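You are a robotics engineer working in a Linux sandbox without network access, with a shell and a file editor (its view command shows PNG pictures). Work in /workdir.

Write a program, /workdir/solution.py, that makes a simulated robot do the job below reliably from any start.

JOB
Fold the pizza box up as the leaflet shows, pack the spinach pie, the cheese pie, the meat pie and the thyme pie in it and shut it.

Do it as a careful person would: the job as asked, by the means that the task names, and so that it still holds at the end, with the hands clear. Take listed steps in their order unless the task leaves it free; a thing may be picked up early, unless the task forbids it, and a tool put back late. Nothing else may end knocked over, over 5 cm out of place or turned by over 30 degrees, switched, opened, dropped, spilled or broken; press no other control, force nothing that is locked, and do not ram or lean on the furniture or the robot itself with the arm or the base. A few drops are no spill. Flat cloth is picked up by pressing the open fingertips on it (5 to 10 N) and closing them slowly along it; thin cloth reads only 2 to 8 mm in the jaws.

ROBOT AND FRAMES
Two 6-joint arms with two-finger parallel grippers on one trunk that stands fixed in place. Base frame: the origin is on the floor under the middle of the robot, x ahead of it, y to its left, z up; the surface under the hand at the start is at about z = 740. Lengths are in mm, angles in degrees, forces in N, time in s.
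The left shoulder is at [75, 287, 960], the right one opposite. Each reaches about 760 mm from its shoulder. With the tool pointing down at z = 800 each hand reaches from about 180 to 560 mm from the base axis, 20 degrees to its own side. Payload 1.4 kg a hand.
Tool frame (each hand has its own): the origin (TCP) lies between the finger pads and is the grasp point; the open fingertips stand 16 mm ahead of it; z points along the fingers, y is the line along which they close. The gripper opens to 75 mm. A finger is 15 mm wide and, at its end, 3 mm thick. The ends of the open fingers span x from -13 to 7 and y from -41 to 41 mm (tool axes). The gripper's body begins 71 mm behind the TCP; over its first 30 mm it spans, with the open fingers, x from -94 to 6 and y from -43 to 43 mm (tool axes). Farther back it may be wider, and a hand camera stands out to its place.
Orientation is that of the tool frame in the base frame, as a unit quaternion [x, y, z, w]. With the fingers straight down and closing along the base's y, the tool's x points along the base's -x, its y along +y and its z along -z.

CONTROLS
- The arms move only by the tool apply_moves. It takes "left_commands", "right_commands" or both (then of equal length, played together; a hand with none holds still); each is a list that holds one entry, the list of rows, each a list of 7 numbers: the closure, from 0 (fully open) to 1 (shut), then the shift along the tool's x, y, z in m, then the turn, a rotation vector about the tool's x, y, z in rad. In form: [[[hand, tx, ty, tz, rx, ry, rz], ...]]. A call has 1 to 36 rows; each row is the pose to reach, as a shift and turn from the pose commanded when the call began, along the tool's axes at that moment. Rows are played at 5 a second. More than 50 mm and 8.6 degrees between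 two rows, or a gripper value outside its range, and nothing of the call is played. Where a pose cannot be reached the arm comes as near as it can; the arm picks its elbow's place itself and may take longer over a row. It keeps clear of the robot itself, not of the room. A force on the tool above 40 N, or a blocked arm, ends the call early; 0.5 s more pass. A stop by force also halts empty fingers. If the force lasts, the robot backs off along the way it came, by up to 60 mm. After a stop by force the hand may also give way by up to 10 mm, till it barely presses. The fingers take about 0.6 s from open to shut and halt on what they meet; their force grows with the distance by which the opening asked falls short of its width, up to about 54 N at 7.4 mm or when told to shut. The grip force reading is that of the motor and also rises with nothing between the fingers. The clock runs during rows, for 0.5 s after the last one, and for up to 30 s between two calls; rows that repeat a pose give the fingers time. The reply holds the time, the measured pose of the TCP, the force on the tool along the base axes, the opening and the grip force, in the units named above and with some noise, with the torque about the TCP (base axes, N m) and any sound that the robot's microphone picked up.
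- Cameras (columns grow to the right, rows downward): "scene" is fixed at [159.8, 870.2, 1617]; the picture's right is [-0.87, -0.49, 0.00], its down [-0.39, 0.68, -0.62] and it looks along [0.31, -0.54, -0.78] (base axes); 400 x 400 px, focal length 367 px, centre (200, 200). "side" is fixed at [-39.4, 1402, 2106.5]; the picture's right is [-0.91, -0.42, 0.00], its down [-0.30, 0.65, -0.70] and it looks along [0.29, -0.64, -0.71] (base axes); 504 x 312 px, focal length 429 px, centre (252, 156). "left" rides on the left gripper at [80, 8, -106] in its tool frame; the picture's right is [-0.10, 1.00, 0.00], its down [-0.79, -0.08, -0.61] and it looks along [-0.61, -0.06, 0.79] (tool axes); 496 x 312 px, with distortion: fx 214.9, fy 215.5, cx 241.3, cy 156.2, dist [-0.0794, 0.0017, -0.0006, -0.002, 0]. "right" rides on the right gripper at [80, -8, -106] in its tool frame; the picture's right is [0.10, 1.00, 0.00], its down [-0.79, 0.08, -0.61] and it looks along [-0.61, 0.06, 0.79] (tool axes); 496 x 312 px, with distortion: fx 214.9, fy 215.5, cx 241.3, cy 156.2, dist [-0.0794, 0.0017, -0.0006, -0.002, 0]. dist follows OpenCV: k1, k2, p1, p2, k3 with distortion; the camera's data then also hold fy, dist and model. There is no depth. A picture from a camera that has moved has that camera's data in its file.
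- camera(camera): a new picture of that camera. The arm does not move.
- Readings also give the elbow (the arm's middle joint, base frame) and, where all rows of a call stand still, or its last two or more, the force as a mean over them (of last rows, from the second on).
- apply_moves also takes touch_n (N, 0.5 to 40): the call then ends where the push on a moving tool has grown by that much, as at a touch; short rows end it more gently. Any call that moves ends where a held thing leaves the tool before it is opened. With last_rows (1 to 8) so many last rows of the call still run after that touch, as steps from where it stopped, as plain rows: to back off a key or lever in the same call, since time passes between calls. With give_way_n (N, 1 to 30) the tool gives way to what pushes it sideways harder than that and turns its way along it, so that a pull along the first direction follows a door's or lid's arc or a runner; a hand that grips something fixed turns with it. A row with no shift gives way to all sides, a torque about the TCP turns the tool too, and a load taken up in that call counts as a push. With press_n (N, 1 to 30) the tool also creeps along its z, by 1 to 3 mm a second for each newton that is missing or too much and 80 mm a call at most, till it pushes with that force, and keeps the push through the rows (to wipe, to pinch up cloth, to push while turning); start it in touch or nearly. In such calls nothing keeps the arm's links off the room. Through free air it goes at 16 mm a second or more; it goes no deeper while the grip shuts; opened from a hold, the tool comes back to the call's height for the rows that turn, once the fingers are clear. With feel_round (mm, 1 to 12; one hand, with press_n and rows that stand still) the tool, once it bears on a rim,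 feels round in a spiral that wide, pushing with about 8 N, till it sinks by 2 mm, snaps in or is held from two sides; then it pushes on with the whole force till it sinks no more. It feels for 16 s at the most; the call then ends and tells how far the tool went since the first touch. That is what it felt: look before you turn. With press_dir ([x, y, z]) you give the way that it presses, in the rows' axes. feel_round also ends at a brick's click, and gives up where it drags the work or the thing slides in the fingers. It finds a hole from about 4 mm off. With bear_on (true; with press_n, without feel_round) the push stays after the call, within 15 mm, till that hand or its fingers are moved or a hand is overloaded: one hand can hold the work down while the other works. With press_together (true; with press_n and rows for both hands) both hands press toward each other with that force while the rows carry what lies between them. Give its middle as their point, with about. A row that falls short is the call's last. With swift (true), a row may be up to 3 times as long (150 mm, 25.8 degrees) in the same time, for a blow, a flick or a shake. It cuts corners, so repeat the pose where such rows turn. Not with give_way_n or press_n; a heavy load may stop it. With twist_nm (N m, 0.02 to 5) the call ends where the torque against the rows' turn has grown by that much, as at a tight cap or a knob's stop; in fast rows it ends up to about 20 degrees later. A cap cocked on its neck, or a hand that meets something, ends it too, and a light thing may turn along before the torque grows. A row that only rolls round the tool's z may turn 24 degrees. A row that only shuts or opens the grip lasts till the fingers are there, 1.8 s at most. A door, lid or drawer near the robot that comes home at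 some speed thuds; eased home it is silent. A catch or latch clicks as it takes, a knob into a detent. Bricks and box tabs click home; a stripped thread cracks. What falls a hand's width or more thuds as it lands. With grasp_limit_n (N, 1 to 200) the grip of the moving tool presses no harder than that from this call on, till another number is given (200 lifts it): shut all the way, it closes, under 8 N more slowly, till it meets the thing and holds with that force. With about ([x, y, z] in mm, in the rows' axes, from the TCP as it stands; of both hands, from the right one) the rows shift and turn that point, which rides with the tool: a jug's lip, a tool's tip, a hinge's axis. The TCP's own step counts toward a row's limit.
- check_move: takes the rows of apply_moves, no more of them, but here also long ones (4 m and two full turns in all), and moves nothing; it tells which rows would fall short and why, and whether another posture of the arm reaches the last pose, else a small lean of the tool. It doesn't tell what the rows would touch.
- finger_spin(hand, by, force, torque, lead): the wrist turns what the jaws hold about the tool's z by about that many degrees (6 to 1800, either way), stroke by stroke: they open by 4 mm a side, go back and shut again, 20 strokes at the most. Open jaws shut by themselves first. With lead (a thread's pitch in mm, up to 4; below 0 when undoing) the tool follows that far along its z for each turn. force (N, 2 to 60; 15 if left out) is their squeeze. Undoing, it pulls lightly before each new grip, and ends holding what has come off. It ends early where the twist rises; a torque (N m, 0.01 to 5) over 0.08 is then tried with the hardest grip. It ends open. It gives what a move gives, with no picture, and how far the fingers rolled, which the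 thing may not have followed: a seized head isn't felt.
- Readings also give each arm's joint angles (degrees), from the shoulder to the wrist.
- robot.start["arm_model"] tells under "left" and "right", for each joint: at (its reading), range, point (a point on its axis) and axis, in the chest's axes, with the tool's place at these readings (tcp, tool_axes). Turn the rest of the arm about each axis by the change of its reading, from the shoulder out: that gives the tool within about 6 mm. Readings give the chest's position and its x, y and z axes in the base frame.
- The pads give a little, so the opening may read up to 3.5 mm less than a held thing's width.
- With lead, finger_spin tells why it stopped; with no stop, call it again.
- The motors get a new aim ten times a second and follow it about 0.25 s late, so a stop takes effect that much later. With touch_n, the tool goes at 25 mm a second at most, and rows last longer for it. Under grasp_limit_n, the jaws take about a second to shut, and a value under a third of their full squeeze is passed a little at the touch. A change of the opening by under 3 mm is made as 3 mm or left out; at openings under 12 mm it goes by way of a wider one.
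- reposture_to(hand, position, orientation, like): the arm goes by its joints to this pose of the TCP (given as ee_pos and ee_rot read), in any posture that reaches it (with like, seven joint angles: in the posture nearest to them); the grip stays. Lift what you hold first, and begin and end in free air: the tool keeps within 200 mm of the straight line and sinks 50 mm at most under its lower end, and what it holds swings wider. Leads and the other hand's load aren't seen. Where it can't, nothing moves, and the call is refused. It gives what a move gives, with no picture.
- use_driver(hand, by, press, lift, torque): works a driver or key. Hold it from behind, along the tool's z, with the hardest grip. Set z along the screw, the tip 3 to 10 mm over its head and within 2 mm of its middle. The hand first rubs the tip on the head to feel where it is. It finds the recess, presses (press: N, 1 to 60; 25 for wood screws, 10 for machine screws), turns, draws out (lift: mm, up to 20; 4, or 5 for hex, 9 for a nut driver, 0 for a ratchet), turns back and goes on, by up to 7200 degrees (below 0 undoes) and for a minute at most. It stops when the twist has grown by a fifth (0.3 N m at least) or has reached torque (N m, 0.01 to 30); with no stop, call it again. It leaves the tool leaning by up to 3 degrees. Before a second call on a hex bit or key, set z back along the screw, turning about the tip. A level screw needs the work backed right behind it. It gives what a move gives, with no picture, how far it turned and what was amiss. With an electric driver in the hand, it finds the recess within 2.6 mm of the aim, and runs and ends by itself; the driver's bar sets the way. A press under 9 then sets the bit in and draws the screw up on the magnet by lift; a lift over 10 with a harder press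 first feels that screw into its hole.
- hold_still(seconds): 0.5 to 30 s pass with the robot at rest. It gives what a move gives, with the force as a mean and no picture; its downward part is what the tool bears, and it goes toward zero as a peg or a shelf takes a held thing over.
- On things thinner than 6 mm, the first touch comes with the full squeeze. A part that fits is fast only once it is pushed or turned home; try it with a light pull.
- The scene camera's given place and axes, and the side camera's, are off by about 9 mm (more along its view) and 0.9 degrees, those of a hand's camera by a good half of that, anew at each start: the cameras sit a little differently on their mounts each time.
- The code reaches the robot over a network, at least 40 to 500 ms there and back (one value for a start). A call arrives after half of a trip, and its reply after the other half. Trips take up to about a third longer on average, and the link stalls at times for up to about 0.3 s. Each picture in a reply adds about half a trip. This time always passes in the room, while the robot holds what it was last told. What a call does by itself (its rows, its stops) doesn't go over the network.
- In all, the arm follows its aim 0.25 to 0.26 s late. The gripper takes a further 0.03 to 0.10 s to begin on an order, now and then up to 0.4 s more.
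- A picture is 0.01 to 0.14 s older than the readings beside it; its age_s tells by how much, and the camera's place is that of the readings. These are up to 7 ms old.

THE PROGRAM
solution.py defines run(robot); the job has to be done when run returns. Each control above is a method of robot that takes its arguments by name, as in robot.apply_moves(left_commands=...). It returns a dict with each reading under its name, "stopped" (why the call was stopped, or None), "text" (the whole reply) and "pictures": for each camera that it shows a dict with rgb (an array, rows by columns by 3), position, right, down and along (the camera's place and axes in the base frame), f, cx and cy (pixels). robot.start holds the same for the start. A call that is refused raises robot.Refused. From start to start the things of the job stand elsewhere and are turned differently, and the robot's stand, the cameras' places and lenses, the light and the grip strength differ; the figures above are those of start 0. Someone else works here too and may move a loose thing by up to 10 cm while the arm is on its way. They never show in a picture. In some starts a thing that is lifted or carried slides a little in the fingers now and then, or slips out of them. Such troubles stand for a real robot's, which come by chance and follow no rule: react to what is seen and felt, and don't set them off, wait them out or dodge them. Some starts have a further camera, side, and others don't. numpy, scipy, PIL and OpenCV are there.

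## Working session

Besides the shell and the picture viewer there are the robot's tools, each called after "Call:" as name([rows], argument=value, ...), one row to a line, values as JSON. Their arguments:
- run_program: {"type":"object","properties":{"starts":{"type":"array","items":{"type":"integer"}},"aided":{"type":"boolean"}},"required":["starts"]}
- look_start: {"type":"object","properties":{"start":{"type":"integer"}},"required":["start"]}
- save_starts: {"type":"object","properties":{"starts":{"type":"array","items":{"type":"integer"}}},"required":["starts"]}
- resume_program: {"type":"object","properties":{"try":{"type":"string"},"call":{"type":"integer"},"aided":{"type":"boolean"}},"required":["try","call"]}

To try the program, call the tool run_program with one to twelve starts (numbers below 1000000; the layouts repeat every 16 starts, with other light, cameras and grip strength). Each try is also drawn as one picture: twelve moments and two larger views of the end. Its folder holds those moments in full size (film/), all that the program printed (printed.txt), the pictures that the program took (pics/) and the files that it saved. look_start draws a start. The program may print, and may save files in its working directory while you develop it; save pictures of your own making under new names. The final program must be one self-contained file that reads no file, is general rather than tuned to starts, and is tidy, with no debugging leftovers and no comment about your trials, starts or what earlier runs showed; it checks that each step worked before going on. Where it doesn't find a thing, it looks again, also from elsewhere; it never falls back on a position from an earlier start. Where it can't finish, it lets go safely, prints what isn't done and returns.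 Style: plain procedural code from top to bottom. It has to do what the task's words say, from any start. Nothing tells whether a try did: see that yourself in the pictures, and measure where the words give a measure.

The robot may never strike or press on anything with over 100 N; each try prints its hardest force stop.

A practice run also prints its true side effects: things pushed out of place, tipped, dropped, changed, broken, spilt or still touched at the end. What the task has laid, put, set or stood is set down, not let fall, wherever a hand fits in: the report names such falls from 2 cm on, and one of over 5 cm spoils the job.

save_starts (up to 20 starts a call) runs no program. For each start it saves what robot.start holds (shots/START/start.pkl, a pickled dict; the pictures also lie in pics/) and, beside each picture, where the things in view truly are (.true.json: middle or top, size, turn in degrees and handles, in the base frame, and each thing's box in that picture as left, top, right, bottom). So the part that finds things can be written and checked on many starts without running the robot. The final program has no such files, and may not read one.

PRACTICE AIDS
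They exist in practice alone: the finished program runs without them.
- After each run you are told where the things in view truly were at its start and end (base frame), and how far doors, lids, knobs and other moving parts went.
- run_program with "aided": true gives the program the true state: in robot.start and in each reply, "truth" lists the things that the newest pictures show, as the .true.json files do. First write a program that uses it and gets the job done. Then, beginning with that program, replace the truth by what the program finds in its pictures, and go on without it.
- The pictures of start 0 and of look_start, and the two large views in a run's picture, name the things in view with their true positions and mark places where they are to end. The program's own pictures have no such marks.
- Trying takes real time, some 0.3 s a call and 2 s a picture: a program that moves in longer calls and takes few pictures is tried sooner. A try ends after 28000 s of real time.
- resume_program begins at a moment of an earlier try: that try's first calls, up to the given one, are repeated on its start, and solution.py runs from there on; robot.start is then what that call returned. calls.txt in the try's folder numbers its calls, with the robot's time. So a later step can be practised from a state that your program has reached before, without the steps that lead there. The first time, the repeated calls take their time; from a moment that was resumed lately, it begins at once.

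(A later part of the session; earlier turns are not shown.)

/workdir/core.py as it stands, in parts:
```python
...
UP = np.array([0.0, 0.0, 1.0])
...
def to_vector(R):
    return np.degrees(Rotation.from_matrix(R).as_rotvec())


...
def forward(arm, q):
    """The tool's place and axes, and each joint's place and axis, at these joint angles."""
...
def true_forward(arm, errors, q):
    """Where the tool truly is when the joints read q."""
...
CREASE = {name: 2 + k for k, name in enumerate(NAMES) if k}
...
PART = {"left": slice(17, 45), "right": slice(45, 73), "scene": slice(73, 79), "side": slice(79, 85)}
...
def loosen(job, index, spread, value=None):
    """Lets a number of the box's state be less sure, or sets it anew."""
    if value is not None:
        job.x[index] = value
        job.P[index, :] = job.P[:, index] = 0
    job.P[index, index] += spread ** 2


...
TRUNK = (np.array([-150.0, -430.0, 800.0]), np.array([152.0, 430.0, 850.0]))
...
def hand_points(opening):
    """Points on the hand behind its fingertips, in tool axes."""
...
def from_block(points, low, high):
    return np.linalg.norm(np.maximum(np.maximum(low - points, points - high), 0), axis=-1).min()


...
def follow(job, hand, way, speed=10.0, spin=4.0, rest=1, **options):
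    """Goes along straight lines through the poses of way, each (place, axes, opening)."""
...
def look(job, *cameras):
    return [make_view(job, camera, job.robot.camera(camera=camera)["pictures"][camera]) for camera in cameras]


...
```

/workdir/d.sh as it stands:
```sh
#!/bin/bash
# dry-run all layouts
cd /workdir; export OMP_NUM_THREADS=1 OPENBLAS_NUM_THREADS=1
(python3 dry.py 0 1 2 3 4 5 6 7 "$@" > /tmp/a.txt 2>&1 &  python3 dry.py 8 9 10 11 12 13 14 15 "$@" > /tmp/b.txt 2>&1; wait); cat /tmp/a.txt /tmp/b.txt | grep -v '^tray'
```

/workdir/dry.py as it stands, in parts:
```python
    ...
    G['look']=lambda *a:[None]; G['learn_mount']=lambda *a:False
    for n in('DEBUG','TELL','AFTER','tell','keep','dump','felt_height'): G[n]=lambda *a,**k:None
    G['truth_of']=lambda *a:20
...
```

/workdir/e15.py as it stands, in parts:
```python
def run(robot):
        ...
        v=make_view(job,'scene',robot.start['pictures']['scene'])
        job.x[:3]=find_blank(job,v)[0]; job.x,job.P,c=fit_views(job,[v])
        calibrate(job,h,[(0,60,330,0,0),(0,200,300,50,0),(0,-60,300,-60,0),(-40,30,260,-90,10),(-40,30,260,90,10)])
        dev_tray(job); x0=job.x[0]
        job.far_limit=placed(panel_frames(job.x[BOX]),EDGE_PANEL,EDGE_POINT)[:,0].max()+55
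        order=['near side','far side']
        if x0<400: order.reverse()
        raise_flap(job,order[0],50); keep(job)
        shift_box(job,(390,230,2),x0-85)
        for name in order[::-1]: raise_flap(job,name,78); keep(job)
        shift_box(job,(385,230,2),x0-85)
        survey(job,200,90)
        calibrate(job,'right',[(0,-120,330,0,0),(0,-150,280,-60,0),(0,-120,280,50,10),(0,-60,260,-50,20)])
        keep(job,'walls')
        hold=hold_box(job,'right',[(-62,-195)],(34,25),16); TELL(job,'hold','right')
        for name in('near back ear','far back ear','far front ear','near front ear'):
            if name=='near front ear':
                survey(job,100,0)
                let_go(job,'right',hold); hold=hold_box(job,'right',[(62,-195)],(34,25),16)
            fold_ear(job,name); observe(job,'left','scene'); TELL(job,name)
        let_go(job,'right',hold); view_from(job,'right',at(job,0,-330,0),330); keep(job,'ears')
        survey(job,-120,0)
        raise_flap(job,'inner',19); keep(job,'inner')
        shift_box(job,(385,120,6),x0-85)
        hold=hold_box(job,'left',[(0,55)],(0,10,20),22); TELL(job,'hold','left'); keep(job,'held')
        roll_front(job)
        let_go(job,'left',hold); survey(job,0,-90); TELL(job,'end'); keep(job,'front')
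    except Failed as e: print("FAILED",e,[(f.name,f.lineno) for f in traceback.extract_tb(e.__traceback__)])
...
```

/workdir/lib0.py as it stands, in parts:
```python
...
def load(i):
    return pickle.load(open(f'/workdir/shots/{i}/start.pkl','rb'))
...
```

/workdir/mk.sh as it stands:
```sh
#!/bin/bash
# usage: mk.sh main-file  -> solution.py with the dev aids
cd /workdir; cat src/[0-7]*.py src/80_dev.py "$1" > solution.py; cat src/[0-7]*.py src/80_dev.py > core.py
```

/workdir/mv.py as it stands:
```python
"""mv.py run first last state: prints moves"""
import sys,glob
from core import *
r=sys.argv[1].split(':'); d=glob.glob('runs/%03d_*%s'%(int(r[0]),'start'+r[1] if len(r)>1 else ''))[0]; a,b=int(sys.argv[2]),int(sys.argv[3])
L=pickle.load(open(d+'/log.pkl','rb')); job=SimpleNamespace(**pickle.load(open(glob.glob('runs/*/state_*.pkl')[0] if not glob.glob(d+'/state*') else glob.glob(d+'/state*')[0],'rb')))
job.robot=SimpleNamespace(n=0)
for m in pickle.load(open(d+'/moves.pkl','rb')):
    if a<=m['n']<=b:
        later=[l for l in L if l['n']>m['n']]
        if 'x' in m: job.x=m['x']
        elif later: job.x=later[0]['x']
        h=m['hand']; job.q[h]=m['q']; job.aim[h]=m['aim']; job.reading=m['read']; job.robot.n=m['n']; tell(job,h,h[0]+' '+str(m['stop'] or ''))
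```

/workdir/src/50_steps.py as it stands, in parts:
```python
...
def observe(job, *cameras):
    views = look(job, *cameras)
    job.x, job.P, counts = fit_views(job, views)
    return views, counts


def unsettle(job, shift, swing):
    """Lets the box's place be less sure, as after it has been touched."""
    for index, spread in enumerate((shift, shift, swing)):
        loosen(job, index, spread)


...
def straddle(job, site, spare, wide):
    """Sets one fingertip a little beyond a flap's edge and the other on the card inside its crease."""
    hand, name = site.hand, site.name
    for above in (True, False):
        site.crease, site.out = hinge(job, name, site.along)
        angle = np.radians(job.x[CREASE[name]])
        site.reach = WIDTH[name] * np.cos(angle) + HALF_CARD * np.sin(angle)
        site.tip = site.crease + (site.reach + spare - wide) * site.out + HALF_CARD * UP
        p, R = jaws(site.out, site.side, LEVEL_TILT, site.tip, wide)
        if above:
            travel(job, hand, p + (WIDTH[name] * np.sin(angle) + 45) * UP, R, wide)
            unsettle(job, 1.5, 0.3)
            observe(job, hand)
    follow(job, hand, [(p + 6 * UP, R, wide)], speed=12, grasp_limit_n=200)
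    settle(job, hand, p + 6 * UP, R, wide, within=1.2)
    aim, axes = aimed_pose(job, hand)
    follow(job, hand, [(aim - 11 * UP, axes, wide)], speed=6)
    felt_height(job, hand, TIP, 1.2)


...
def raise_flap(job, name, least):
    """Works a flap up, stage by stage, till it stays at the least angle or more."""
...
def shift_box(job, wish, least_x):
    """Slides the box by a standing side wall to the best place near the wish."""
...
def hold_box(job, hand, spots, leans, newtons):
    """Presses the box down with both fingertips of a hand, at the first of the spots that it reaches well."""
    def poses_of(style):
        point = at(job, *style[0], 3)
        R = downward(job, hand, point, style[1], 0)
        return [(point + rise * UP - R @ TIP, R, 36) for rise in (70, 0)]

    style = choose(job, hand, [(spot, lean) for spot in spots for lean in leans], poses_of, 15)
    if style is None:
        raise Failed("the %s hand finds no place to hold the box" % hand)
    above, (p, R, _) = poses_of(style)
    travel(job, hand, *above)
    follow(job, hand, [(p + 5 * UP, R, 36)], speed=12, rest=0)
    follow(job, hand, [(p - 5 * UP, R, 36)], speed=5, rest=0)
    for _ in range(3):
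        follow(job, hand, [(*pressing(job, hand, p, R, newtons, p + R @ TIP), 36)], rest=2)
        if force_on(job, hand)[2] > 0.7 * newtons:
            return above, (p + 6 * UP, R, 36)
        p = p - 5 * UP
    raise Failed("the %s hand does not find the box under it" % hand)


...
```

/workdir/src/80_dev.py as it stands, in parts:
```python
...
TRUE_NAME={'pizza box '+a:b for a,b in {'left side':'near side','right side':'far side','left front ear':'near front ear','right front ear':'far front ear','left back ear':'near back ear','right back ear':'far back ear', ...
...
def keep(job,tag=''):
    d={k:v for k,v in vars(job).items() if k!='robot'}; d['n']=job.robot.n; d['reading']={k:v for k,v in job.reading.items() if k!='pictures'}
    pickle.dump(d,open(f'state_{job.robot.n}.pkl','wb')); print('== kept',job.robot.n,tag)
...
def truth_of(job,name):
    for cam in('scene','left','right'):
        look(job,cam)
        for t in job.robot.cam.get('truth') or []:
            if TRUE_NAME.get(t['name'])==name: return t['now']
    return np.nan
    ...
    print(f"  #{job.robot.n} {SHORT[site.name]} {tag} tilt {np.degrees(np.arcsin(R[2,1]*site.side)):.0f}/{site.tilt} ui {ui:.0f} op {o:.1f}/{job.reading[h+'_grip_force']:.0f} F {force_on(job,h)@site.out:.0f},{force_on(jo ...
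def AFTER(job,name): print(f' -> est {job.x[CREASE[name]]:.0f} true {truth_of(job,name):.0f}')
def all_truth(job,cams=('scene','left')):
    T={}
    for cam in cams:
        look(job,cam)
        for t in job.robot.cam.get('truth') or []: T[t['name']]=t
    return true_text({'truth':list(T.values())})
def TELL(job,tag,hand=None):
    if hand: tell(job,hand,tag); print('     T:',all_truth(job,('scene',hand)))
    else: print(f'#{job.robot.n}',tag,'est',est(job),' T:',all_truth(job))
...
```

```bash
cd /workdir && python3 mv.py 27:9 162 172; python3 mv.py 27:13 200 212; python3 mv.py 26:15 30 39; grep -E '^ *(16[4-9]|170)\b' runs/027_start9/calls.txt | cut -c1-200
```

```text
#163 l  tips [-85.4   1.6  72.5] [-151.4    1.6   70. ] lag [0.7 1.7 1.2] [-0.3  0.3 -0. ] F [ 0.7  0.3 -0.5] op 66.1 0.1
#166 l  tips [-86.9  -0.4   9.7] [-153.    -0.5    7. ] lag [-0.9 -0.4  0.7] [-0.2  0.1  0.1] F [2.1 0.6 0. ] op 66.1 0.1
#168 l stopped in row 3 (left hand): the force on the tool passed its limit at 40 N (the readings are from after the stop); the commanded pose is now the measured one tips [-86.6  -1.4   2.2] [-152.7   -1.5   -0.6] lag [-0.6 -1.4  4.1] [-0.2 -0.   0.1] F [-0.3  0.2  1.2] op 66.1 0.1
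#170 l  tips [-100.2   -0.3    4.5] [-143.3   -0.4    4.5] lag [ 0.1 -0.4  1.5] [ 0.1 -0.1  0.1] F [-0.5  0.3  1.7] op 43.1 13.1
#172 l  tips [-87.7  -2.1  35.2] [-90.1  -2.1  35.2] lag [ 7.2 -2.   2.3] [-0.4 -1.6 -0.1] F [-0.6  0.2  1.1] op 2.4 25.6
#201 l  tips [48.8  0.1  7.3] [123.4   0.2   4. ] lag [ 0.9 -1.1  2.7] [ 0.1 -0.4 -0.1] F [ 2.6 -1.2 -0.7] op 74.7 0.1
#203 l  tips [48.3  0.7  7.1] [122.9   0.9   3.7] lag [ 0.8 -0.3  0.7] [-0.1 -0.1  0.1] F [ 0.7 -0.7 -0.2] op 74.7 0.1
#205 l  tips [48.7  1.   2.1] [123.4   1.3  -0.8] lag [1.2 0.1 6.9] [-0.1 -0.5  0.2] F [ 2.1 -1.4  0.5] op 74.7 0.0
#207 l  tips [47.4 -2.4 -2.2] [121.8  -2.5  -3.1] lag [31.   2.1 46.8] [ 1.5 -6.  -0.6] F [ 4.1 -0.6 17.2] op 74.4 0.2
#209 l  tips [44.6 -2.7 -1.5] [111.   -2.5  30.8] lag [ 77.1 -10.9  56.7] [ -1.  -16.9  -0.9] F [ 2.1 -0.  14.5] op 73.8 0.1
#211 l stopped in row 4 (left hand): the force on the tool passed its limit at 40 N (the readings are from after the stop); the commanded pose is now the measured one tips [57.4 -2.9  6.3] [110.9  -2.3  36. ] lag [118.2 -14.5  70.9] [ -1.5 -23.   -0.4] F [ 1.5 -1.   0.9] op 61.2 0.6
#30 l  tips [-88.5  32.6   2.1] [-153.6   32.1   -0.4] lag [-5.2 -6.5  6.2] [-2.5  1.1 -0.7] F [-3.5  0.7  8.7] op 65.2 0.4
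#32 l  tips [-93.5  32.    2.2] [-148.1   31.6   -0.1] lag [-4.6 -7.2  6.1] [-2.3  0.9 -0.6] F [-2.4  0.4  8.4] op 54.7 3.9
#34 l  tips [-94.2  33.3   1.1] [-148.8   32.8   -1. ] lag [ 18.6 -16.2  20.2] [-5.6 -3.6 -0.7] F [-2.8 -0.  20.9] op 54.7 3.7
#36 l  tips [-94.5  33.2   0.8] [-148.8   32.8   -1.2] lag [ 23.8 -18.1  22.6] [-6.2 -4.5 -0.6] F [-3.2 -0.2 24.3] op 54.4 16.0
#38 l stopped in row 10 (left hand): the force on the tool passed its limit at 40 N (the readings are from after the stop); the commanded pose is now the measured one tips [-98.   30.1   3. ] [-143.8   29.7   20.3] lag [  1.3 -12.9  32.7] [ -5.7 -18.1   0.8] F [ 1.1 -0.5  1. ] op 49.0 0.1
164 176.8 s camera
165 177.2 s check_move
166 179.3 s apply_moves
167 179.4 s check_move
168 180.7 s apply_moves
169 180.9 s check_move
170 182.8 s apply_moves
```

```bash
cd /workdir && python3 - <<'E'
s=open('src/50_steps.py').read()
s=s.replace("follow(job, hand, [(aim - 11 * UP, axes, wide)], speed=6)","follow(job, hand, [(aim - 11 * UP, axes, wide)], speed=3)")
s=s.replace("follow(job, hand, [(p - 5 * UP, R, 36)], speed=5, rest=0)","follow(job, hand, [(p - 5 * UP, R, 36)], speed=3, rest=0)")
open('src/50_steps.py','w').write(s)
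s=open('src/80_dev.py').read()
s=s.replace("""def AFTER(job,name): print(f' -> est {job.x[CREASE[name]]:.0f} true {truth_of(job,name):.0f}')""","""def AFTER(job,name):
    t=truth_of(job,name); print(f' -> est {job.x[CREASE[name]]:.0f} true {t:.0f} at {job.x[:3]}')
    if abs(t-job.x[CREASE[name]])>12: print('CHEAT'); loosen(job,CREASE[name],2,t); unsettle(job,8,3); observe(job,'left','scene')
def cheat(job,cams=('scene','left')):
    for cam in cams:
        look(job,cam)
        for t in job.robot.cam.get('truth') or []:
            if t['name'] in TRUE_NAME: loosen(job,CREASE[TRUE_NAME[t['name']]],1,t['now'])""")
open('src/80_dev.py','w').write(s)
s=open('e15.py').read()
s=s.replace("shift_box(job,(390,230,2),x0-85)","shift_box(job,(395,230,2),x0-85)").replace("shift_box(job,(385,230,2),x0-85)","shift_box(job,(400,230,2),x0-85)")
s=s.replace("for name in order[::-1]: raise_flap(job,name,78); keep(job)","for name in order[::-1]: raise_flap(job,name,82); keep(job); shift_box(job,(400,230,2),x0-85)").replace("        shift_box(job,(400,230,2),x0-85)\n        survey","        survey")
s=s.replace("TELL(job,name)","TELL(job,name); cheat(job); keep(job)")
open('e16.py','w').write(s)
E
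sed -i "s/('DEBUG','TELL','AFTER'/('cheat','DEBUG','TELL','AFTER'/" dry.py; ./mk.sh e16.py; ./d.sh -v | cut -c1-200
```

```text
0 dry ok, seconds 584.0 cpu 8
1 dry ok, seconds 554.8 cpu 9
2 dry ok, seconds 574.6 cpu 8
3 dry ok, seconds 574.0 cpu 7
4 dry ok, seconds 552.4 cpu 7
5 dry ok, seconds 240.6 cpu 3
FAILED the near back ear is out of reach [('run', 1309), ('fold_ear', 1122)]
6 dry ok, seconds 263.2 cpu 4
FAILED the far front ear is out of reach [('run', 1309), ('fold_ear', 1122)]
7 dry ok, seconds 557.4 cpu 7
8 dry ok, seconds 534.2 cpu 8
FAILED the left hand has no free way [('run', 1316), ('survey', 768), ('view_from', 753), ('travel', 679)]
9 dry ok, seconds 556.6 cpu 8
10 dry ok, seconds 547.0 cpu 7
11 dry ok, seconds 574.0 cpu 8
12 dry ok, seconds 546.0 cpu 7
13 dry ok, seconds 573.8 cpu 8
14 dry ok, seconds 573.0 cpu 8
15 dry ok, seconds 547.8 cpu 7
FAILED the left hand has no free way [('run', 1316), ('survey', 768), ('view_from', 753), ('travel', 679)]
```

Call:
run_program(starts=[10,9], aided=true)

```text
start 10: the program ran to its end; ended at 547 s after 478 calls; force stops 0; side effects: none; picture: runs/028_start10/film.png
truly, at the start (base frame, mm): pizza box middle [417.0, 198.0, 741.0], turned 7.0 degrees; spinach pie middle [574.0, -129.0, 754.0], turned -25.0 degrees; pizza box inside top [416.0, 199.0, 743.0], turned 7.0 degrees; cheese pie middle [683.0, -93.0, 753.0], turned 147.0 degrees; meat pie middle [640.0, -171.0, 753.0], turned -34.0 degrees; thyme pie middle [615.0, -55.0, 753.0], turned -21.0 degrees; pizza box left side middle [294.0, 183.0, 741.0], turned to 0.0 degrees (shut 90.0, open 0.0); pizza box left front ear middle [310.0, 56.0, 741.0], turned to -0.0 degrees (shut 90.0, open 0.0); pizza box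 front wall middle [432.0, 70.0, 741.0], turned to -0.0 degrees (shut 90.0, open 0.0); pizza box wall top middle [436.0, 41.0, 741.0], turned to -0.0 degrees (shut 90.0, open 0.0); pizza box left back ear middle [279.0, 309.0, 741.0], turned to 0.0 degrees (shut 90.0, open 0.0); pizza box back wall middle [401.0, 325.0, 741.0], turned to -0.0 degrees (shut 90.0, open 0.0); pizza box inner wall middle [439.0, 12.0, 741.0], turned to 0.0 degrees (shut 90.0, open 0.0); pizza box right side middle [539.0, 213.0, 741.0], turned to 0.0 degrees (shut 90.0, open 0.0); red tin middle [460.0, -680.0, 760.0], turned -96.0 degrees; pizza box right front ear middle [554.0, 86.0, 741.0], turned to -0.0 degrees (shut 90.0, open 0.0)
truly, at the end (base frame, mm): pizza box middle [415.0, 223.0, 741.0], turned 2.0 degrees; spinach pie middle [574.0, -129.0, 754.0], turned -25.0 degrees; pizza box inside top [415.0, 225.0, 743.0], turned 2.0 degrees; cheese pie middle [683.0, -93.0, 753.0], turned 147.0 degrees; meat pie middle [640.0, -171.0, 753.0], turned -34.0 degrees; thyme pie middle [615.0, -55.0, 753.0], turned -21.0 degrees; pizza box right side middle [513.0, 226.0, 768.0], turned to 86.0 degrees (shut 90.0, open 0.0); pizza box left side middle [312.0, 220.0, 768.0], turned to 77.6 degrees (shut 90.0, open 0.0); pizza box back wall middle [411.0, 351.0, 742.0], turned to 0.1 degrees (shut 90.0, open 0.0); pizza box left back ear middle [309.0, 348.0, 767.0], turned to 0.1 degrees (shut 90.0, open 0.0); pizza box right back ear middle [516.0, 353.0, 767.0], turned to -13.8 degrees (shut 90.0, open 0.0); pizza box front wall middle [418.0, 95.0, 742.0], turned to 0.2 degrees (shut 90.0, open 0.0); pizza box left front ear middle [316.0, 93.0, 767.0], turned to -0.0 degrees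 (shut 90.0, open 0.0); pizza box right front ear middle [523.0, 99.0, 767.0], turned to -13.5 degrees (shut 90.0, open 0.0); pizza box wall top middle [419.0, 65.0, 742.0], turned to -0.0 degrees (shut 90.0, open 0.0); pizza box inner wall middle [420.0, 36.0, 742.0], turned to -0.0 degrees (shut 90.0, open 0.0)
truly, parts that move: pizza box left side turns from 90 (shut) to 0 (open) degrees: 0 at the start, 0 to 131.2 on the way, 77.6 at the end; pizza box left front ear turns from 90 (shut) to 0 (open) degrees: -0 at the start, -0 to -0 on the way, -0 at the end; pizza box front wall turns from 90 (shut) to 0 (open) degrees: -0 at the start, -0 to 0.8 on the way, 0.2 at the end; pizza box wall top turns from 90 (shut) to 0 (open) degrees: -0 at the start, -0 to -0 on the way, -0 at the end; pizza box left back ear turns from 90 (shut) to 0 (open) degrees: 0 at the start, 0 to 0.1 on the way, 0.1 at the end; pizza box back wall turns from 90 (shut) to 0 (open) degrees: -0 at the start, -1.3 to 0.4 on the way, 0.1 at the end; pizza box inner wall turns from 90 (shut) to 0 (open) degrees: 0 at the start, 0 to 0 on the way, -0 at the end; pizza box right side turns from 90 (shut) to 0 (open) degrees: 0 at the start, 0 to 149.4 on the way, 86 at the end
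0 true 22 at [421.2 199.3   7.3]
 -> est 21 true 24 at [430.6 204.1   8.3]
  #90 ns stand tilt 10/12 ui -12 op 2.0/58 F 1,1 x0.00 true 100 -> est 52 true 56 at [441.3 205.9   8.9]
== kept 102 
#123 shift ('near side', 40, 1) goal [395. 230.   2.] est [401.  228.8   1.2] ns=53  T: ns=56.1 fs=0.8 | [407.0, 225.0, 741.0] 1.0 tilt 0
  #146 fs pinch tilt 45/45 ui 2 op 45.6/17 F -2,13 x-0.03 true 48 -> est 20 true 23 at [399.9 227.7   1.2]
  #177 fs stand tilt 63/62 ui -31 op 2.2/58 F -1,4 x0.00 true 149 -> est 89 true 87 at [398.7 226.2   1.7]
== kept 189 
  #206 ns stand tilt 37/38 ui -21 op 2.0/58 F 2,1 x0.00 true 126 -> est 72 true 72 at [403.9 225.3   1.9]
  #235 ns crease1 inset 53 tilt 32/32 ui -51 op 44.0/0 F 4,14 x0.12 true 120  #238 ns crease 145 lean 22 tilt 24/32 ui -52 op 41.0/0 F 3,13 x0.12 true 124 -> est 73 true 73 at [404.  225.3   1.9]
  #263 ns crease1 inset 54 tilt 32/32 ui -52 op 44.8/0 F 4,12 x0.09 true 119  #266 ns crease 149 lean 19 tilt 22/32 ui -53 op 41.8/0 F 3,14 x0.09 true 124 -> est 74 true 73 at [404.2 225.    1.9]
  #293 ns crease1 inset 54 tilt 31/32 ui -55 op 45.4/0 F 5,14 x0.07 true 121  #296 ns crease 153 lean 17 tilt 20/32 ui -55 op 42.4/0 F 3,15 x0.07 true 129 -> est 77 true 76 at [404.5 224.7   1.9]
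  #323 ns crease1 inset 57 tilt 32/32 ui -57 op 47.4/0 F 3,13 x0.12 true 120  #326 ns crease 157 lean 14 tilt 18/32 ui -57 op 44.4/0 F 4,17 x0.12 true 130 -> est 78 true 77 at [405.  224.7   1.9]
  #351 ns crease1 inset 58 tilt 32/32 ui -57 op 48.8/0 F 4,14 x0.09 true 119  #354 ns crease 161 lean 11 tilt 16/32 ui -57 op 45.8/0 F 5,19 x0.09 true 128 -> est 78 true 77 at [405.4 224.5   1.9]
  #379 ns crease1 inset 58 tilt 32/32 ui -56 op 48.0/0 F 3,13 x0.09 true 119  #382 ns crease 165 lean 9 tilt 13/32 ui -56 op 45.0/0 F 5,22 x0.09 true 129 -> est 78 true 77 at [406.  224.5   1.9]
  #409 ns crease1 inset 58 tilt 32/32 ui -55 op 49.0/0 F 4,12 x0.03 true 117  #412 ns crease 165 lean 9 tilt 13/32 ui -56 op 46.0/1 F 5,21 x0.03 true 124 -> est 79 true 77 at [406.2 224.5   1.9]
  #437 ns crease1 inset 58 tilt 32/32 ui -56 op 49.2/0 F 3,15 x0.16 true 118  #440 ns crease 165 lean 9 tilt 13/32 ui -57 op 46.0/0 F 5,22 x0.16 true 127 -> est 79 true 77 at [407.3 224.5   1.9]
  #465 ns crease1 inset 58 tilt 32/32 ui -57 op 48.8/0 F 4,13 x0.05 true 119  #468 ns crease 165 lean 9 tilt 13/32 ui -58 op 45.6/0 F 5,21 x0.05 true 131 -> est 79 true 78 at [407.8 224.3   1.9]
FAILED the near side does not stay up [('run', 1300), ('raise_flap', 1001)]

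start 9: the program ran to its end; ended at 420 s after 439 calls; force stops 0; side effects: none; picture: runs/028_start9/film.png
truly, at the start (base frame, mm): pizza box middle [359.0, 180.0, 741.0], turned 1.0 degrees; spinach pie middle [542.0, -238.0, 754.0], turned 141.0 degrees; pizza box inside top [359.0, 182.0, 743.0], turned 1.0 degrees; cheese pie middle [427.0, -247.0, 753.0], turned -47.0 degrees; meat pie middle [489.0, -181.0, 753.0], turned 132.0 degrees; thyme pie middle [484.0, -300.0, 753.0], turned 145.0 degrees; pizza box left front ear middle [237.0, 51.0, 741.0], turned to -0.0 degrees (shut 90.0, open 0.0); pizza box front wall middle [360.0, 52.0, 741.0], turned to -0.0 degrees (shut 90.0, open 0.0); pizza box wall top middle [361.0, 22.0, 741.0], turned to -0.0 degrees (shut 90.0, open 0.0); pizza box inner wall middle [361.0, -7.0, 741.0], turned to 0.0 degrees (shut 90.0, open 0.0); pizza box left side middle [236.0, 179.0, 741.0], turned to 0.0 degrees (shut 90.0, open 0.0); pizza box right front ear middle [483.0, 54.0, 741.0], turned to -0.0 degrees (shut 90.0, open 0.0); red tin middle [410.0, -830.0, 760.0], turned -96.0 degrees; pizza box left back ear middle [235.0, 307.0, 741.0], turned to 0.0 degrees (shut 90.0, open 0.0); pizza box right side middle [482.0, 181.0, 741.0], turned to 0.0 degrees (shut 90.0, open 0.0); pizza box back wall middle [358.0, 308.0, 741.0], turned to -0.0 degrees (shut 90.0, open 0.0)
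truly, at the end (base frame, mm): pizza box middle [367.0, 227.0, 741.0], turned 3.0 degrees; spinach pie middle [542.0, -238.0, 754.0], turned 141.0 degrees; pizza box inside top [367.0, 229.0, 743.0], turned 3.0 degrees; cheese pie middle [427.0, -247.0, 753.0], turned -47.0 degrees; meat pie middle [489.0, -181.0, 753.0], turned 132.0 degrees; thyme pie middle [484.0, -300.0, 753.0], turned 145.0 degrees; pizza box right side middle [479.0, 233.0, 763.0], turned to 54.3 degrees (shut 90.0, open 0.0); pizza box back wall middle [360.0, 355.0, 742.0], turned to 0.0 degrees (shut 90.0, open 0.0); pizza box front wall middle [374.0, 99.0, 742.0], turned to 0.0 degrees (shut 90.0, open 0.0); pizza box left side middle [244.0, 221.0, 742.0], turned to 0.0 degrees (shut 90.0, open 0.0); pizza box right back ear middle [472.0, 361.0, 763.0], turned to 0.0 degrees (shut 90.0, open 0.0); pizza box right front ear middle [486.0, 106.0, 763.0], turned to 0.0 degrees (shut 90.0, open 0.0); pizza box wall top middle [375.0, 69.0, 742.0], turned to 0.0 degrees (shut 90.0, open 0.0); pizza box left back ear middle [237.0, 348.0, 742.0], turned to 0.8 degrees (shut 90.0, open 0.0); pizza box left front ear middle [251.0, 93.0, 742.0], turned to 0.2 degrees (shut 90.0, open 0.0); pizza box inner wall middle [377.0, 40.0, 742.0], turned to 0.0 degrees (shut 90.0, open 0.0)
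truly, parts that move: pizza box left front ear turns from 90 (shut) to 0 (open) degrees: -0 at the start, -0 to 0.2 on the way, 0.2 at the end; pizza box front wall turns from 90 (shut) to 0 (open) degrees: -0 at the start, -0 to 0.3 on the way, 0 at the end; pizza box wall top turns from 90 (shut) to 0 (open) degrees: -0 at the start, -0 to -0 on the way, 0 at the end; pizza box inner wall turns from 90 (shut) to 0 (open) degrees: 0 at the start, 0 to 0 on the way, 0 at the end; pizza box left side turns from 90 (shut) to 0 (open) degrees: 0 at the start, 0 to 1 on the way, 0 at the end; pizza box right front ear turns from 90 (shut) to 0 (open) degrees: -0 at the start, -0 to -0 on the way, 0 at the end; pizza box left back ear turns from 90 (shut) to 0 (open) degrees: 0 at the start, 0 to 0.8 on the way, 0.8 at the end; pizza box right side turns from 90 (shut) to 0 (open) degrees: 0 at the start, 0 to 98.9 on the way, 54.3 at the end
tray 4 [ 485.5 -241.5  753.2]
  #41 fs pinch tilt 44/45 ui 1 op 46.2/16 F -2,12 x-0.02 true 48 -> est 25 true 23 at [366.5 168.6   0.4]
  #70 fs stand tilt 10/12 ui -17 op 2.1/60 F -1,4 x0.00 true 99 -> est 56 true 55 at [356.3 170.2  -0.7]
== kept 82 
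#103 shift ('far side', 40, 1) goal [395. 230.   2.] est [389.3 228.2   2.5] fs=56  T: fs=55.3 ns=0.9 | [372.0, 236.0, 742.0] 2.0 tilt 0
  #128 ns pinch tilt 44/45 ui 16 op 0.0/24 F -1,7 x0.30 true 0 -> est -0 true 0 at [391.4 223.9   3. ]
  #161 ns pinch tilt 15/17 ui 0 op 0.0/1 F -0,13 x0.30 true 0 -> est -0 true 0 at [389.6 223.4   2.9]
  #194 ns pinch tilt 18/17 ui 15 op 0.0/0 F 1,12 x0.30 true -0 -> est -0 true -0 at [389.2 222.9   3.1]
  #227 ns pinch tilt 16/17 ui 3 op 0.8/0 F -0,13 x0.30 true 0 -> est -0 true 0 at [387.  222.    2.9]
  #258 ns pinch tilt 16/17 ui 7 op 0.0/1 F 0,10 x0.30 true 0 -> est -0 true 0 at [385.  221.1   2.8]
  #291 ns pinch tilt 16/17 ui 5 op 0.0/14 F 0,10 x0.30 true 0 -> est -0 true 0 at [386.6 220.7   3.2]
  #324 ns pinch tilt 16/17 ui 3 op 0.0/0 F 1,10 x0.30 true 0 -> est -0 true 0 at [388.2 220.1   3.6]
  #357 ns pinch tilt 16/17 ui 5 op 0.0/0 F -0,12 x0.30 true 0 -> est -0 true 0 at [386.6 219.    3.6]
  #392 ns pinch tilt 15/17 ui -3 op 0.0/31 F -0,8 x0.30 true 0 -> est 1 true 0 at [384.6 220.5   3.4]
  #427 ns pinch tilt 16/17 ui 8 op 0.0/36 F 1,10 x0.30 true 0 -> est -1 true 0 at [385.6 218.3   3.5]
FAILED the near side does not stay up [('run', 1300), ('raise_flap', 1001)]
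```

```bash
cd /workdir && python3 mv.py 28:9 112 130 | cut -c1-200; python3 mv.py 27:9 132 150 | cut -c1-200;  ls runs/028_start9/film
```

```text
#112 l  tips [-89.4  24.9  21.6] [-154.4   23.7   22.2] lag [ 0.4 -5.8 14.3] [0.4 2.9 1. ] F [-0.7 -0.3  1.5] op 65.0 0.1
#114 l  tips [-89.   30.9   7.2] [-154.    30.1    4.8] lag [ 0.5 -5.4 12.7] [0.6 3.1 1.7] F [-0.3 -0.6  0.8] op 65.0 0.1
#116 l  tips [-90.6  30.    7.4] [-155.5   30.2    5. ] lag [-0.9 -5.3 11.3] [0.7 3.4 1.5] F [-0.3  0.2 -0.2] op 65.0 0.2
#118 l  tips [-90.5  29.8   0.3] [-155.4   30.2   -2.3] lag [-0.8 -5.4 15. ] [0.6 3.2 1.4] F [-0.7  0.7  4.8] op 65.0 0.1
#120 l  tips [-75.9  34.   10. ] [-140.8   31.7    7.6] lag [-3.3 -6.4 10.7] [0.3 3.7 1.1] F [0.8 0.5 0. ] op 65.0 0.0
#122 l  tips [-80.1  33.7  11. ] [-134.    31.8    8.7] lag [-1.7 -6.5 11.4] [0.5 3.4 1.1] F [-0.2  0.2 -0.1] op 54.0 0.1
#124 l  tips [-100.9   45.     2.4] [-154.8   42.7    3.5] lag [ 2.7 -7.3 16.4] [0.  2.2 1.3] F [-0.1 -0.2  2.4] op 54.0 0.0
#126 l  tips [-107.3   45.6    2.3] [-141.4   43.8    2.6] lag [ 22.6 -12.4  21.3] [-1.5 -1.7  1.8] F [ 1.7 -0.9  5.2] op 34.1 1.1
#128 l  tips [-111.9   44.     0.1] [-111.9   44.     0.1] lag [-8.8  0.1 29.7] [1.  5.6 0.2] F [1.4 1.4 7.2] op 0.0 24.0
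#133 l  tips [-88.9  29.5  10.5] [-153.5   29.6    7.3] lag [ 0.2 -0.4  1.3] [-0.1 -0.4 -0.1] F [-0.5  0.2  0.4] op 64.7 0.1
#135 l  tips [-90.2  30.    8. ] [-154.8   30.1    5.5] lag [-0.7 -0.4  0.4] [ 0.  -0.1 -0.1] F [-0.3  0.9  0.3] op 64.7 0.1
#137 l  tips [-89.7  30.8   8.1] [-154.3   30.4    5.7] lag [-1.   0.1 -0.4] [0.  0.1 0.3] F [-0.7  1.   0. ] op 64.7 0.0
#139 l  tips [-87.7  30.4   0.4] [-152.4   30.1   -2.3] lag [ 0.9 -0.2  2.8] [ 0.1 -0.1  0.2] F [-0.2  0.5  6. ] op 64.7 0.1
#141 l  tips [-86.4  31.5   1.6] [-151.3   31.1   -1.3] lag [-13.7  -7.1   2.2] [-2.5  3.1 -0.8] F [-1.7 -0.9  7.9] op 64.9 0.8
#143 l  tips [-91.9  31.6   1.6] [-146.8   31.4   -1.1] lag [-13.9  -7.    2. ] [-2.4  2.9 -0.9] F [-2.5  0.1  6.4] op 54.9 5.6
#145 l  tips [-92.9  32.1   1.4] [-147.7   31.9   -1.1] lag [  9.5 -17.4  13.9] [-5.7 -1.7 -1.1] F [-2.   0.6 20.9] op 54.9 6.0
#147 l  tips [-93.9  32.8   1.1] [-147.7   32.4   -1.2] lag [ 14.8 -18.8  15.9] [-6.4 -2.8 -0.8] F [-2.4  0.5 24.6] op 53.8 17.4
#149 l  tips [-95.6  32.   -0.7] [-130.8   31.9   33.7] lag [-3.9 -9.1 37.3] [-3.7  3.4  0.7] F [ 3.9 -0.1 15.3] op 49.2 17.1
00_0s.png
01_50s.png
02_80s.png
03_130s.png
04_168s.png
05_219s.png
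06_264s.png
07_293s.png
08_322s.png
09_370s.png
10_407s.png
11_420s.png
```

View /workdir/runs/028_start9/film.png

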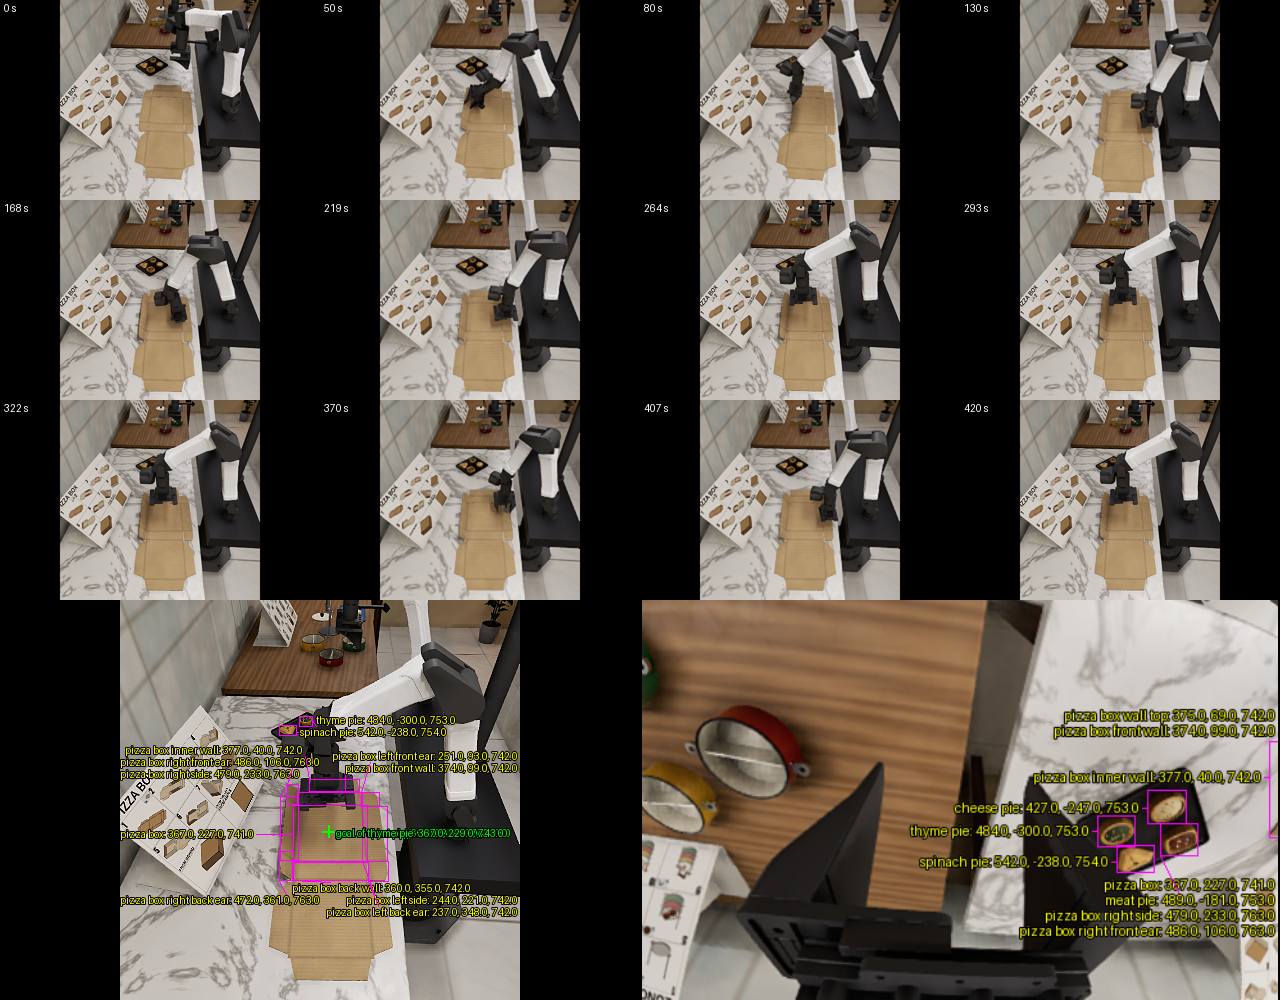

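```bash
cd /workdir && cat > t.py <<'E'
from core import *
import glob
for r,a,b in (('028_start9',104,130),('027_start9',128,140),('028_start9',140,152)):
    job=SimpleNamespace(**pickle.load(open(glob.glob('runs/%s/state*'%r)[0],'rb')))
    for m in pickle.load(open('runs/%s/moves.pkl'%r,'rb')):
        if a<=m['n']<=b:
            p,R,pts,_=forward(job.arm['left'],m['q']); pa,Ra,pta,_=forward(job.arm['left'],m['aim'])
            H=hand_points(65)@R.T+p; Ha=hand_points(65)@Ra.T+pa
            t=true_forward(job.arm['left'],m['x'][PART['left']] if 'x' in m else job.x[PART['left']],m['q'])[0]
            print(m['n'],m['q'],m['aim']-m['q'],'tcp',p,'true-',t-p,'slab %.0f %.0f'%(from_block(H,*TRUNK),from_block(Ha,*TRUNK)),'wrist',pts[3],pts[4])
    print()
E
python3 t.py | cut -c1-230
```

```text
109 [  1.4  -0.  145.7  39.4  92.1  95.3] [-2.2 -1.   5.1 -7.8 -0.4 -3. ] tcp [249.5 257.4 814.4] true- [18.8 -9.2  0.9] slab 58 46 wrist [ 267.7  294.8 1055.6] [300.4 294.  978.4]
112 [  1.6   7.8 149.7  27.   92.1  95.8] [-1.9  1.7  3.8 -8.5 -0.3 -2.9] tcp [249.  256.8 776.8] true- [18.7 -9.   1.1] slab 50 46 wrist [ 265.   294.1 1018.2] [298.4 293.2 941.2]
114 [ -0.2  10.1 153.4  18.4  92.   93.6] [-2.2  2.2  3.6 -9.  -0.8 -3.9] tcp [248.4 262.5 760.5] true- [18.8 -8.5  1.5] slab 46 42 wrist [ 253.5  300.6 1002.2] [290.5 300.7 926.9]
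116 [ -0.3   9.9 153.6  18.4  91.8  92.7] [-2.2  1.8  3.5 -8.8 -0.9 -3.7] tcp [246.9 262.  760.7] true- [18.8 -8.4  1.5] slab 45 42 wrist [ 252.7  300.9 1002.3] [289.7 301.  927. ]
118 [ -0.3  11.9 154.1  15.7  91.7  92.5] [ -2.2   3.4   3.4 -10.   -0.8  -3.6] tcp [246.9 262.  753.6] true- [18.8 -8.4  1.4] slab 45 42 wrist [252.2 301.  995.1] [289.3 301.2 919.9]
120 [  1.6  11.4 150.1  20.9  95.   96.8] [-2.   1.3  3.5 -8.8 -0.3 -3.1] tcp [260.9 265.4 762.1] true- [19.  -9.2  2.8] slab 60 58 wrist [ 266.9  294.2 1005.6] [303.2 293.2 930. ]
122 [  1.8  11.1 150.1  20.9  95.2  96.9] [-2.2  1.5  3.7 -8.8 -0.5 -3.2] tcp [262.2 265.4 763. ] true- [18.9 -9.3  2.9] slab 60 58 wrist [ 266.7  293.6 1006.6] [303.4 292.5 931.2]
124 [  1.6  11.8 151.3  23.1  98.   97.2] [-2.   2.9  3.7 -9.1  0.1 -3.4] tcp [241.4 275.  757.6] true- [19.5 -9.6  1.4] slab 44 38 wrist [ 262.7  294.4 1001.6] [294.  293.5 923.8]
126 [  1.6  11.9 151.2  22.4  98.4  97.7] [-2.1  3.8  4.6 -7.   1.6 -3.9] tcp [244.7 275.9 757. ] true- [19.5 -9.6  1.6] slab 47 24 wrist [ 263.2  294.3 1001.3] [295.2 293.4 923.8]
128 [ -0.6  53.4 100.1  76.6  95.9  95.9] [-0.3  1.2  2.4 -9.4 -0.3 -1. ] tcp [271.5 275.6 765. ] true- [ 16.3  -8.5 -13.3] slab 131 131 wrist [455.3 304.  925.1] [423.9 303.7 847.4]

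130 [ -0.6   0.3 149.7  31.7  91.6  92.2] [-0.2 -0.2  0.2 -0.2  0.1  0.1] tcp [251.2 262.6 800.6] true- [14.2 -8.5  2. ] slab 50 50 wrist [ 256.   302.  1042.1] [293.3 302.4 967. ]
133 [ -0.5   9.7 152.9  18.7  91.6  92.4] [-0.   0.5 -0.3  0.1  0.1  0. ] tcp [252.2 262.5 763.1] true- [14.4 -8.5  1.8] slab 49 50 wrist [ 255.3  301.8 1004.6] [293.1 302.1 929.7]
135 [ -0.4  10.5 152.6  18.8  91.9  92.5] [-0.1  0.3 -0.3  0.1 -0.  -0. ] tcp [250.9 262.9 761.2] true- [14.6 -8.6  1.5] slab 49 50 wrist [ 256.9  301.4 1002.8] [293.8 301.6 927.5]
137 [ -0.7  10.5 152.6  18.8  91.8  92.7] [-0.   0.1 -0.2  0.1 -0.1 -0.3] tcp [251.4 263.4 761.3] true- [14.6 -8.5  1.6] slab 49 50 wrist [ 256.9  302.3 1002.9] [293.9 302.7 927.6]
139 [ -0.6  12.9 152.7  16.2  91.8  92.7] [-0.1  0.8  0.2 -0.8 -0.1 -0.3] tcp [253.2 263.2 753.6] true- [14.7 -8.6  1.4] slab 51 50 wrist [258.1 302.  995.2] [295.3 302.4 920. ]

142 [ 10.    2.9 143.6  38.7  91.9 104.8] [-0.9 -0.9  4.8 -7.5  0.1 -2.1] tcp [258.3 227.5 810.8] true- [ 17.5 -11.8   2.9] slab 64 55 wrist [ 275.5  262.  1052.4] [307.5 256.4 975.1]
145 [ 10.5  10.5 147.1  27.3  91.9 105.3] [-1.2  1.3  4.  -8.4  0.2 -2.5] tcp [257.8 225.7 774.2] true- [ 17.9 -12.1   2.8] slab 59 54 wrist [ 273.6  260.4 1015.9] [306.  254.4 938.8]
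147 [  9.7  12.  150.8  19.5  92.  103.3] [-1.7  2.   4.1 -9.7  0.  -3.1] tcp [255.7 228.8 760.1] true- [ 18.1 -11.9   3.4] slab 54 50 wrist [ 261.8  265.4 1002. ] [297.7 259.3 926.4]
149 [  9.4  11.9 151.4  18.5  92.1 103.1] [-1.8  2.   3.8 -9.3 -0.1 -3.3] tcp [255.8 230.5 758.9] true- [ 18.1 -11.7   3.6] slab 53 50 wrist [ 259.9  267.1 1000.9] [296.4 261.1 925.6]
151 [  9.1  13.4 151.7  16.4  91.8 102.7] [ -1.5   4.    3.9 -11.    0.2  -2.9] tcp [256.7 230.5 753.6] true- [ 18.3 -11.7   3.6] slab 54 50 wrist [259.7 268.1 995.4] [296.7 262.2 920.3]
```

```bash
cd /workdir && cat > t.py <<'E'
from core import *
import glob
for r,a,b in (('028_start9',60,110),):
    job=SimpleNamespace(**pickle.load(open(glob.glob('runs/%s/state*'%r)[0],'rb')))
    for m in pickle.load(open('runs/%s/moves.pkl'%r,'rb')):
        if a<=m['n']<=b:
            p,R,pts,_=forward(job.arm['left'],m['q']); pa,Ra,pta,_=forward(job.arm['left'],m['aim'])
            print(m['n'],m['q'],m['aim']-m['q'],'tcp',p,(pa-p)@R,to_vector(R.T@Ra),m['read']['left_wrist_force'],m['read']['time'],[k for k in m['read'] if 'left' not in k and 'right' not in k])
E
python3 t.py | cut -c1-260;  grep -n "text" runs/028_start9/*.txt | head -3; ls runs/028_start9 | head -20
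```

```text
60 [ 21.   58.5  68.   60.2  90.6 -68. ] [-0.   0.4 -0.1 -0.1 -0.1 -0.2] tcp [480.  184.5 764.3] [-0.1  0.1  2.8] [ 0.2 -0.1  0.2] [0.8, -0.3, 0.0] 64.8 ['stopped', 'time', 'chest position', 'chest axes']
62 [ 21.   58.6  67.7  60.3  90.6 -68. ] [ 0.   0.1  0.3 -0.2 -0.2 -0.4] tcp [481.1 184.3 764.7] [-0.4 -0.7  1.7] [ 0.2 -0.1  0.4] [-1.0, 0.8, 0.1] 66.0 ['stopped', 'time', 'chest position', 'chest axes']
64 [ 21.   59.3  67.8  59.3  90.6 -68. ] [ 0.   0.6  0.6 -0.7 -0.2 -0.3] tcp [482.5 183.7 758.7] [-0.  -1.6  6.9] [ 0.5 -0.   0.4] [0.0, -1.0, 3.3] 67.8 ['stopped', 'time', 'chest position', 'chest axes']
66 [ 21.3  56.5  71.9  55.7  91.3 -67.8] [-0.   0.4 -0.2 -0.2  0.1 -0.1] tcp [481.9 183.5 762.8] [0.4 0.8 2.4] [0.  0.1 0.1] [2.7, -1.1, -0.7] 69.6 ['stopped', 'time', 'chest position', 'chest axes']
68 [ 22.3  48.3  79.9  58.1  91.  -66.6] [ 0.1 -0.3  0.6 -2.4  0.4 -0. ] tcp [449.4 186.7 795.1] [-2.7  6.9  0.5] [-2.1 -0.4  0.1] [-0.4, -0.7, 1.7] 74.7 ['stopped', 'time', 'chest position', 'chest axes']
70 [ 24.9  37.6 100.3  37.5  95.8 -64.6] [ 0.   0.5  0.6 -3.4  0.7 -0.1] tcp [437.7 187.  791.6] [-2.6  8.1  5.2] [-2.4 -0.4 -0.1] [-1.2, 0.7, 4.5] 80.1 ['stopped', 'time', 'chest position', 'chest axes']
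73 [ 22.7  47.5  81.4  56.2  91.6 -66.5] [-0.3  0.5 -0.8 -0.5 -0.2 -0.1] tcp [450.6 185.  795.1] [-1.   5.7  0.9] [-0.7 -0.5 -0.1] [-1.4, -0.8, 0.0] 81.8 ['stopped', 'time', 'chest position', 'chest axes']
75 [ 22.5  47.8  80.6  56.1  91.5 -66.7] [-0.   0.2 -0.1 -0.4 -0.1  0.1] tcp [454.5 184.9 795. ] [-0.8  1.8  1. ] [-0.3 -0.2 -0.1] [-0.4, 0.4, 0.3] 83.8 ['stopped', 'time', 'chest position', 'chest axes']
77 [ 22.5  44.6  76.8  63.4  91.5 -66.7] [-0.  -0.3 -0.5  0.1 -0.1  0.1] tcp [454.4 185.  835.1] [-0.9  1.9 -3.9] [-0.5 -0.3 -0.1] [-0.1, -0.3, 1.1] 85.6 ['stopped', 'time', 'chest position', 'chest axes']
79 [ 29.4  24.2 100.3  60.   91.2 -59.5] [ 0.  -0.7  0.5 -0.3  0.1 -0.1] tcp [361.6 177.5 874.4] [ 0.4 -0.5 -1.6] [-0.5 -0.2  0.1] [0.6, -0.3, 0.2] 87.5 ['stopped', 'time', 'chest position', 'chest axes']
84 [ 17.7  41.7  79.9  62.5  91.4 -72.3] [-0.2  0.4 -0.3 -0.   0.  -0.4] tcp [460.2 220.8 842.3] [1.2 1.7 1.7] [0.1 0.  0.2] [-2.0, 0.1, -0.1] 90.4 ['stopped', 'time', 'chest position', 'chest axes']
87 [ 17.4  46.8  84.   53.1  91.4 -72.5] [-0.1  0.3  0.2 -0.2  0.1 -0.2] tcp [463.1 221.4 788.6] [ 1.  -1.1  3.1] [0.4 0.2 0.2] [2.8, -1.4, 0.1] 93.1 ['stopped', 'time', 'chest position', 'chest axes']
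89 [ 17.8  43.2  89.9  53.9  91.1 -72.1] [ 0.2  0.6  0.4 -3.8  0.3  0. ] tcp [433.9 227.  793. ] [-4.3 11.5  5.7] [-2.8 -0.5  0.1] [-3.0, 0.4, 2.0] 95.5 ['stopped', 'time', 'chest position', 'chest axes']
91 [  8.9  47.3  82.   55.8  91.5 -78.2] [-0.2  0.7 -0.6 -1.1  0.  -0.6] tcp [473.9 283.3 793. ] [0.4 6.7 2.9] [-0.9 -0.2  0.4] [-1.5, -0.6, 1.2] 99.9 ['stopped', 'time', 'chest position', 'chest axes']
93 [  8.8  48.   80.8  56.6  91.6 -78.2] [-0.3  1.   0.1 -3.2 -0.  -1.2] tcp [475.9 284.  792.8] [ 0.1 11.6  7.8] [-2.1 -0.5  0.8] [-1.5, -0.7, 4.0] 101.2 ['stopped', 'time', 'chest position', 'chest axes']
95 [  8.7  48.1  80.7  56.6  91.5 -78.2] [-0.4  1.2  0.8 -5.4 -0.  -1.8] tcp [476.1 284.  792.5] [-0.2 16.3 12.3] [-3.3 -0.7  1.3] [-2.9, -1.6, 5.9] 102.4 ['stopped', 'time', 'chest position', 'chest axes']
97 [  8.8  48.   80.7  56.6  91.6 -78.1] [-0.5  1.3  0.8 -5.4 -0.1 -1.9] tcp [476.  283.7 792.8] [ 0.1 16.5 12.6] [-3.3 -0.8  1.3] [0.2, 0.2, -0.4] 104.4 ['stopped', 'time', 'chest position', 'chest axes']
99 [  8.4  49.6  69.7  66.7  91.6 -78.5] [-0.1 -5.2  7.2 -6.  -0.1 -1.5] tcp [492.9 284.2 826.9] [ 1.1 -1.7 -6.6] [-3.9 -0.8  1.3] [0.6, -0.6, -1.2] 106.2 ['stopped', 'time', 'chest position', 'chest axes']
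101 [ 14.2  27.1  95.5  64.8  91.3 -71.8] [ 0.2 -5.2  7.7 -5.8  0.2 -1.3] tcp [395.7 261.8 878.4] [  3.2 -10.2   3.9] [-3.2 -0.8  1.3] [2.2, 1.0, -0.7] 108.2 ['stopped', 'time', 'chest position', 'chest axes']
109 [  1.4  -0.  145.7  39.4  92.1  95.3] [-2.2 -1.   5.1 -7.8 -0.4 -3. ] tcp [249.5 257.4 814.4] [-5.5  0.9 13.9] [3.6 0.7 0.7] [1.0, 0.3, -0.4] 116.6 ['stopped', 'time', 'chest position', 'chest axes']
calls.txt
film
film.png
log.pkl
moves.pkl
pics
printed.txt
solution.py
state_82.pkl
```

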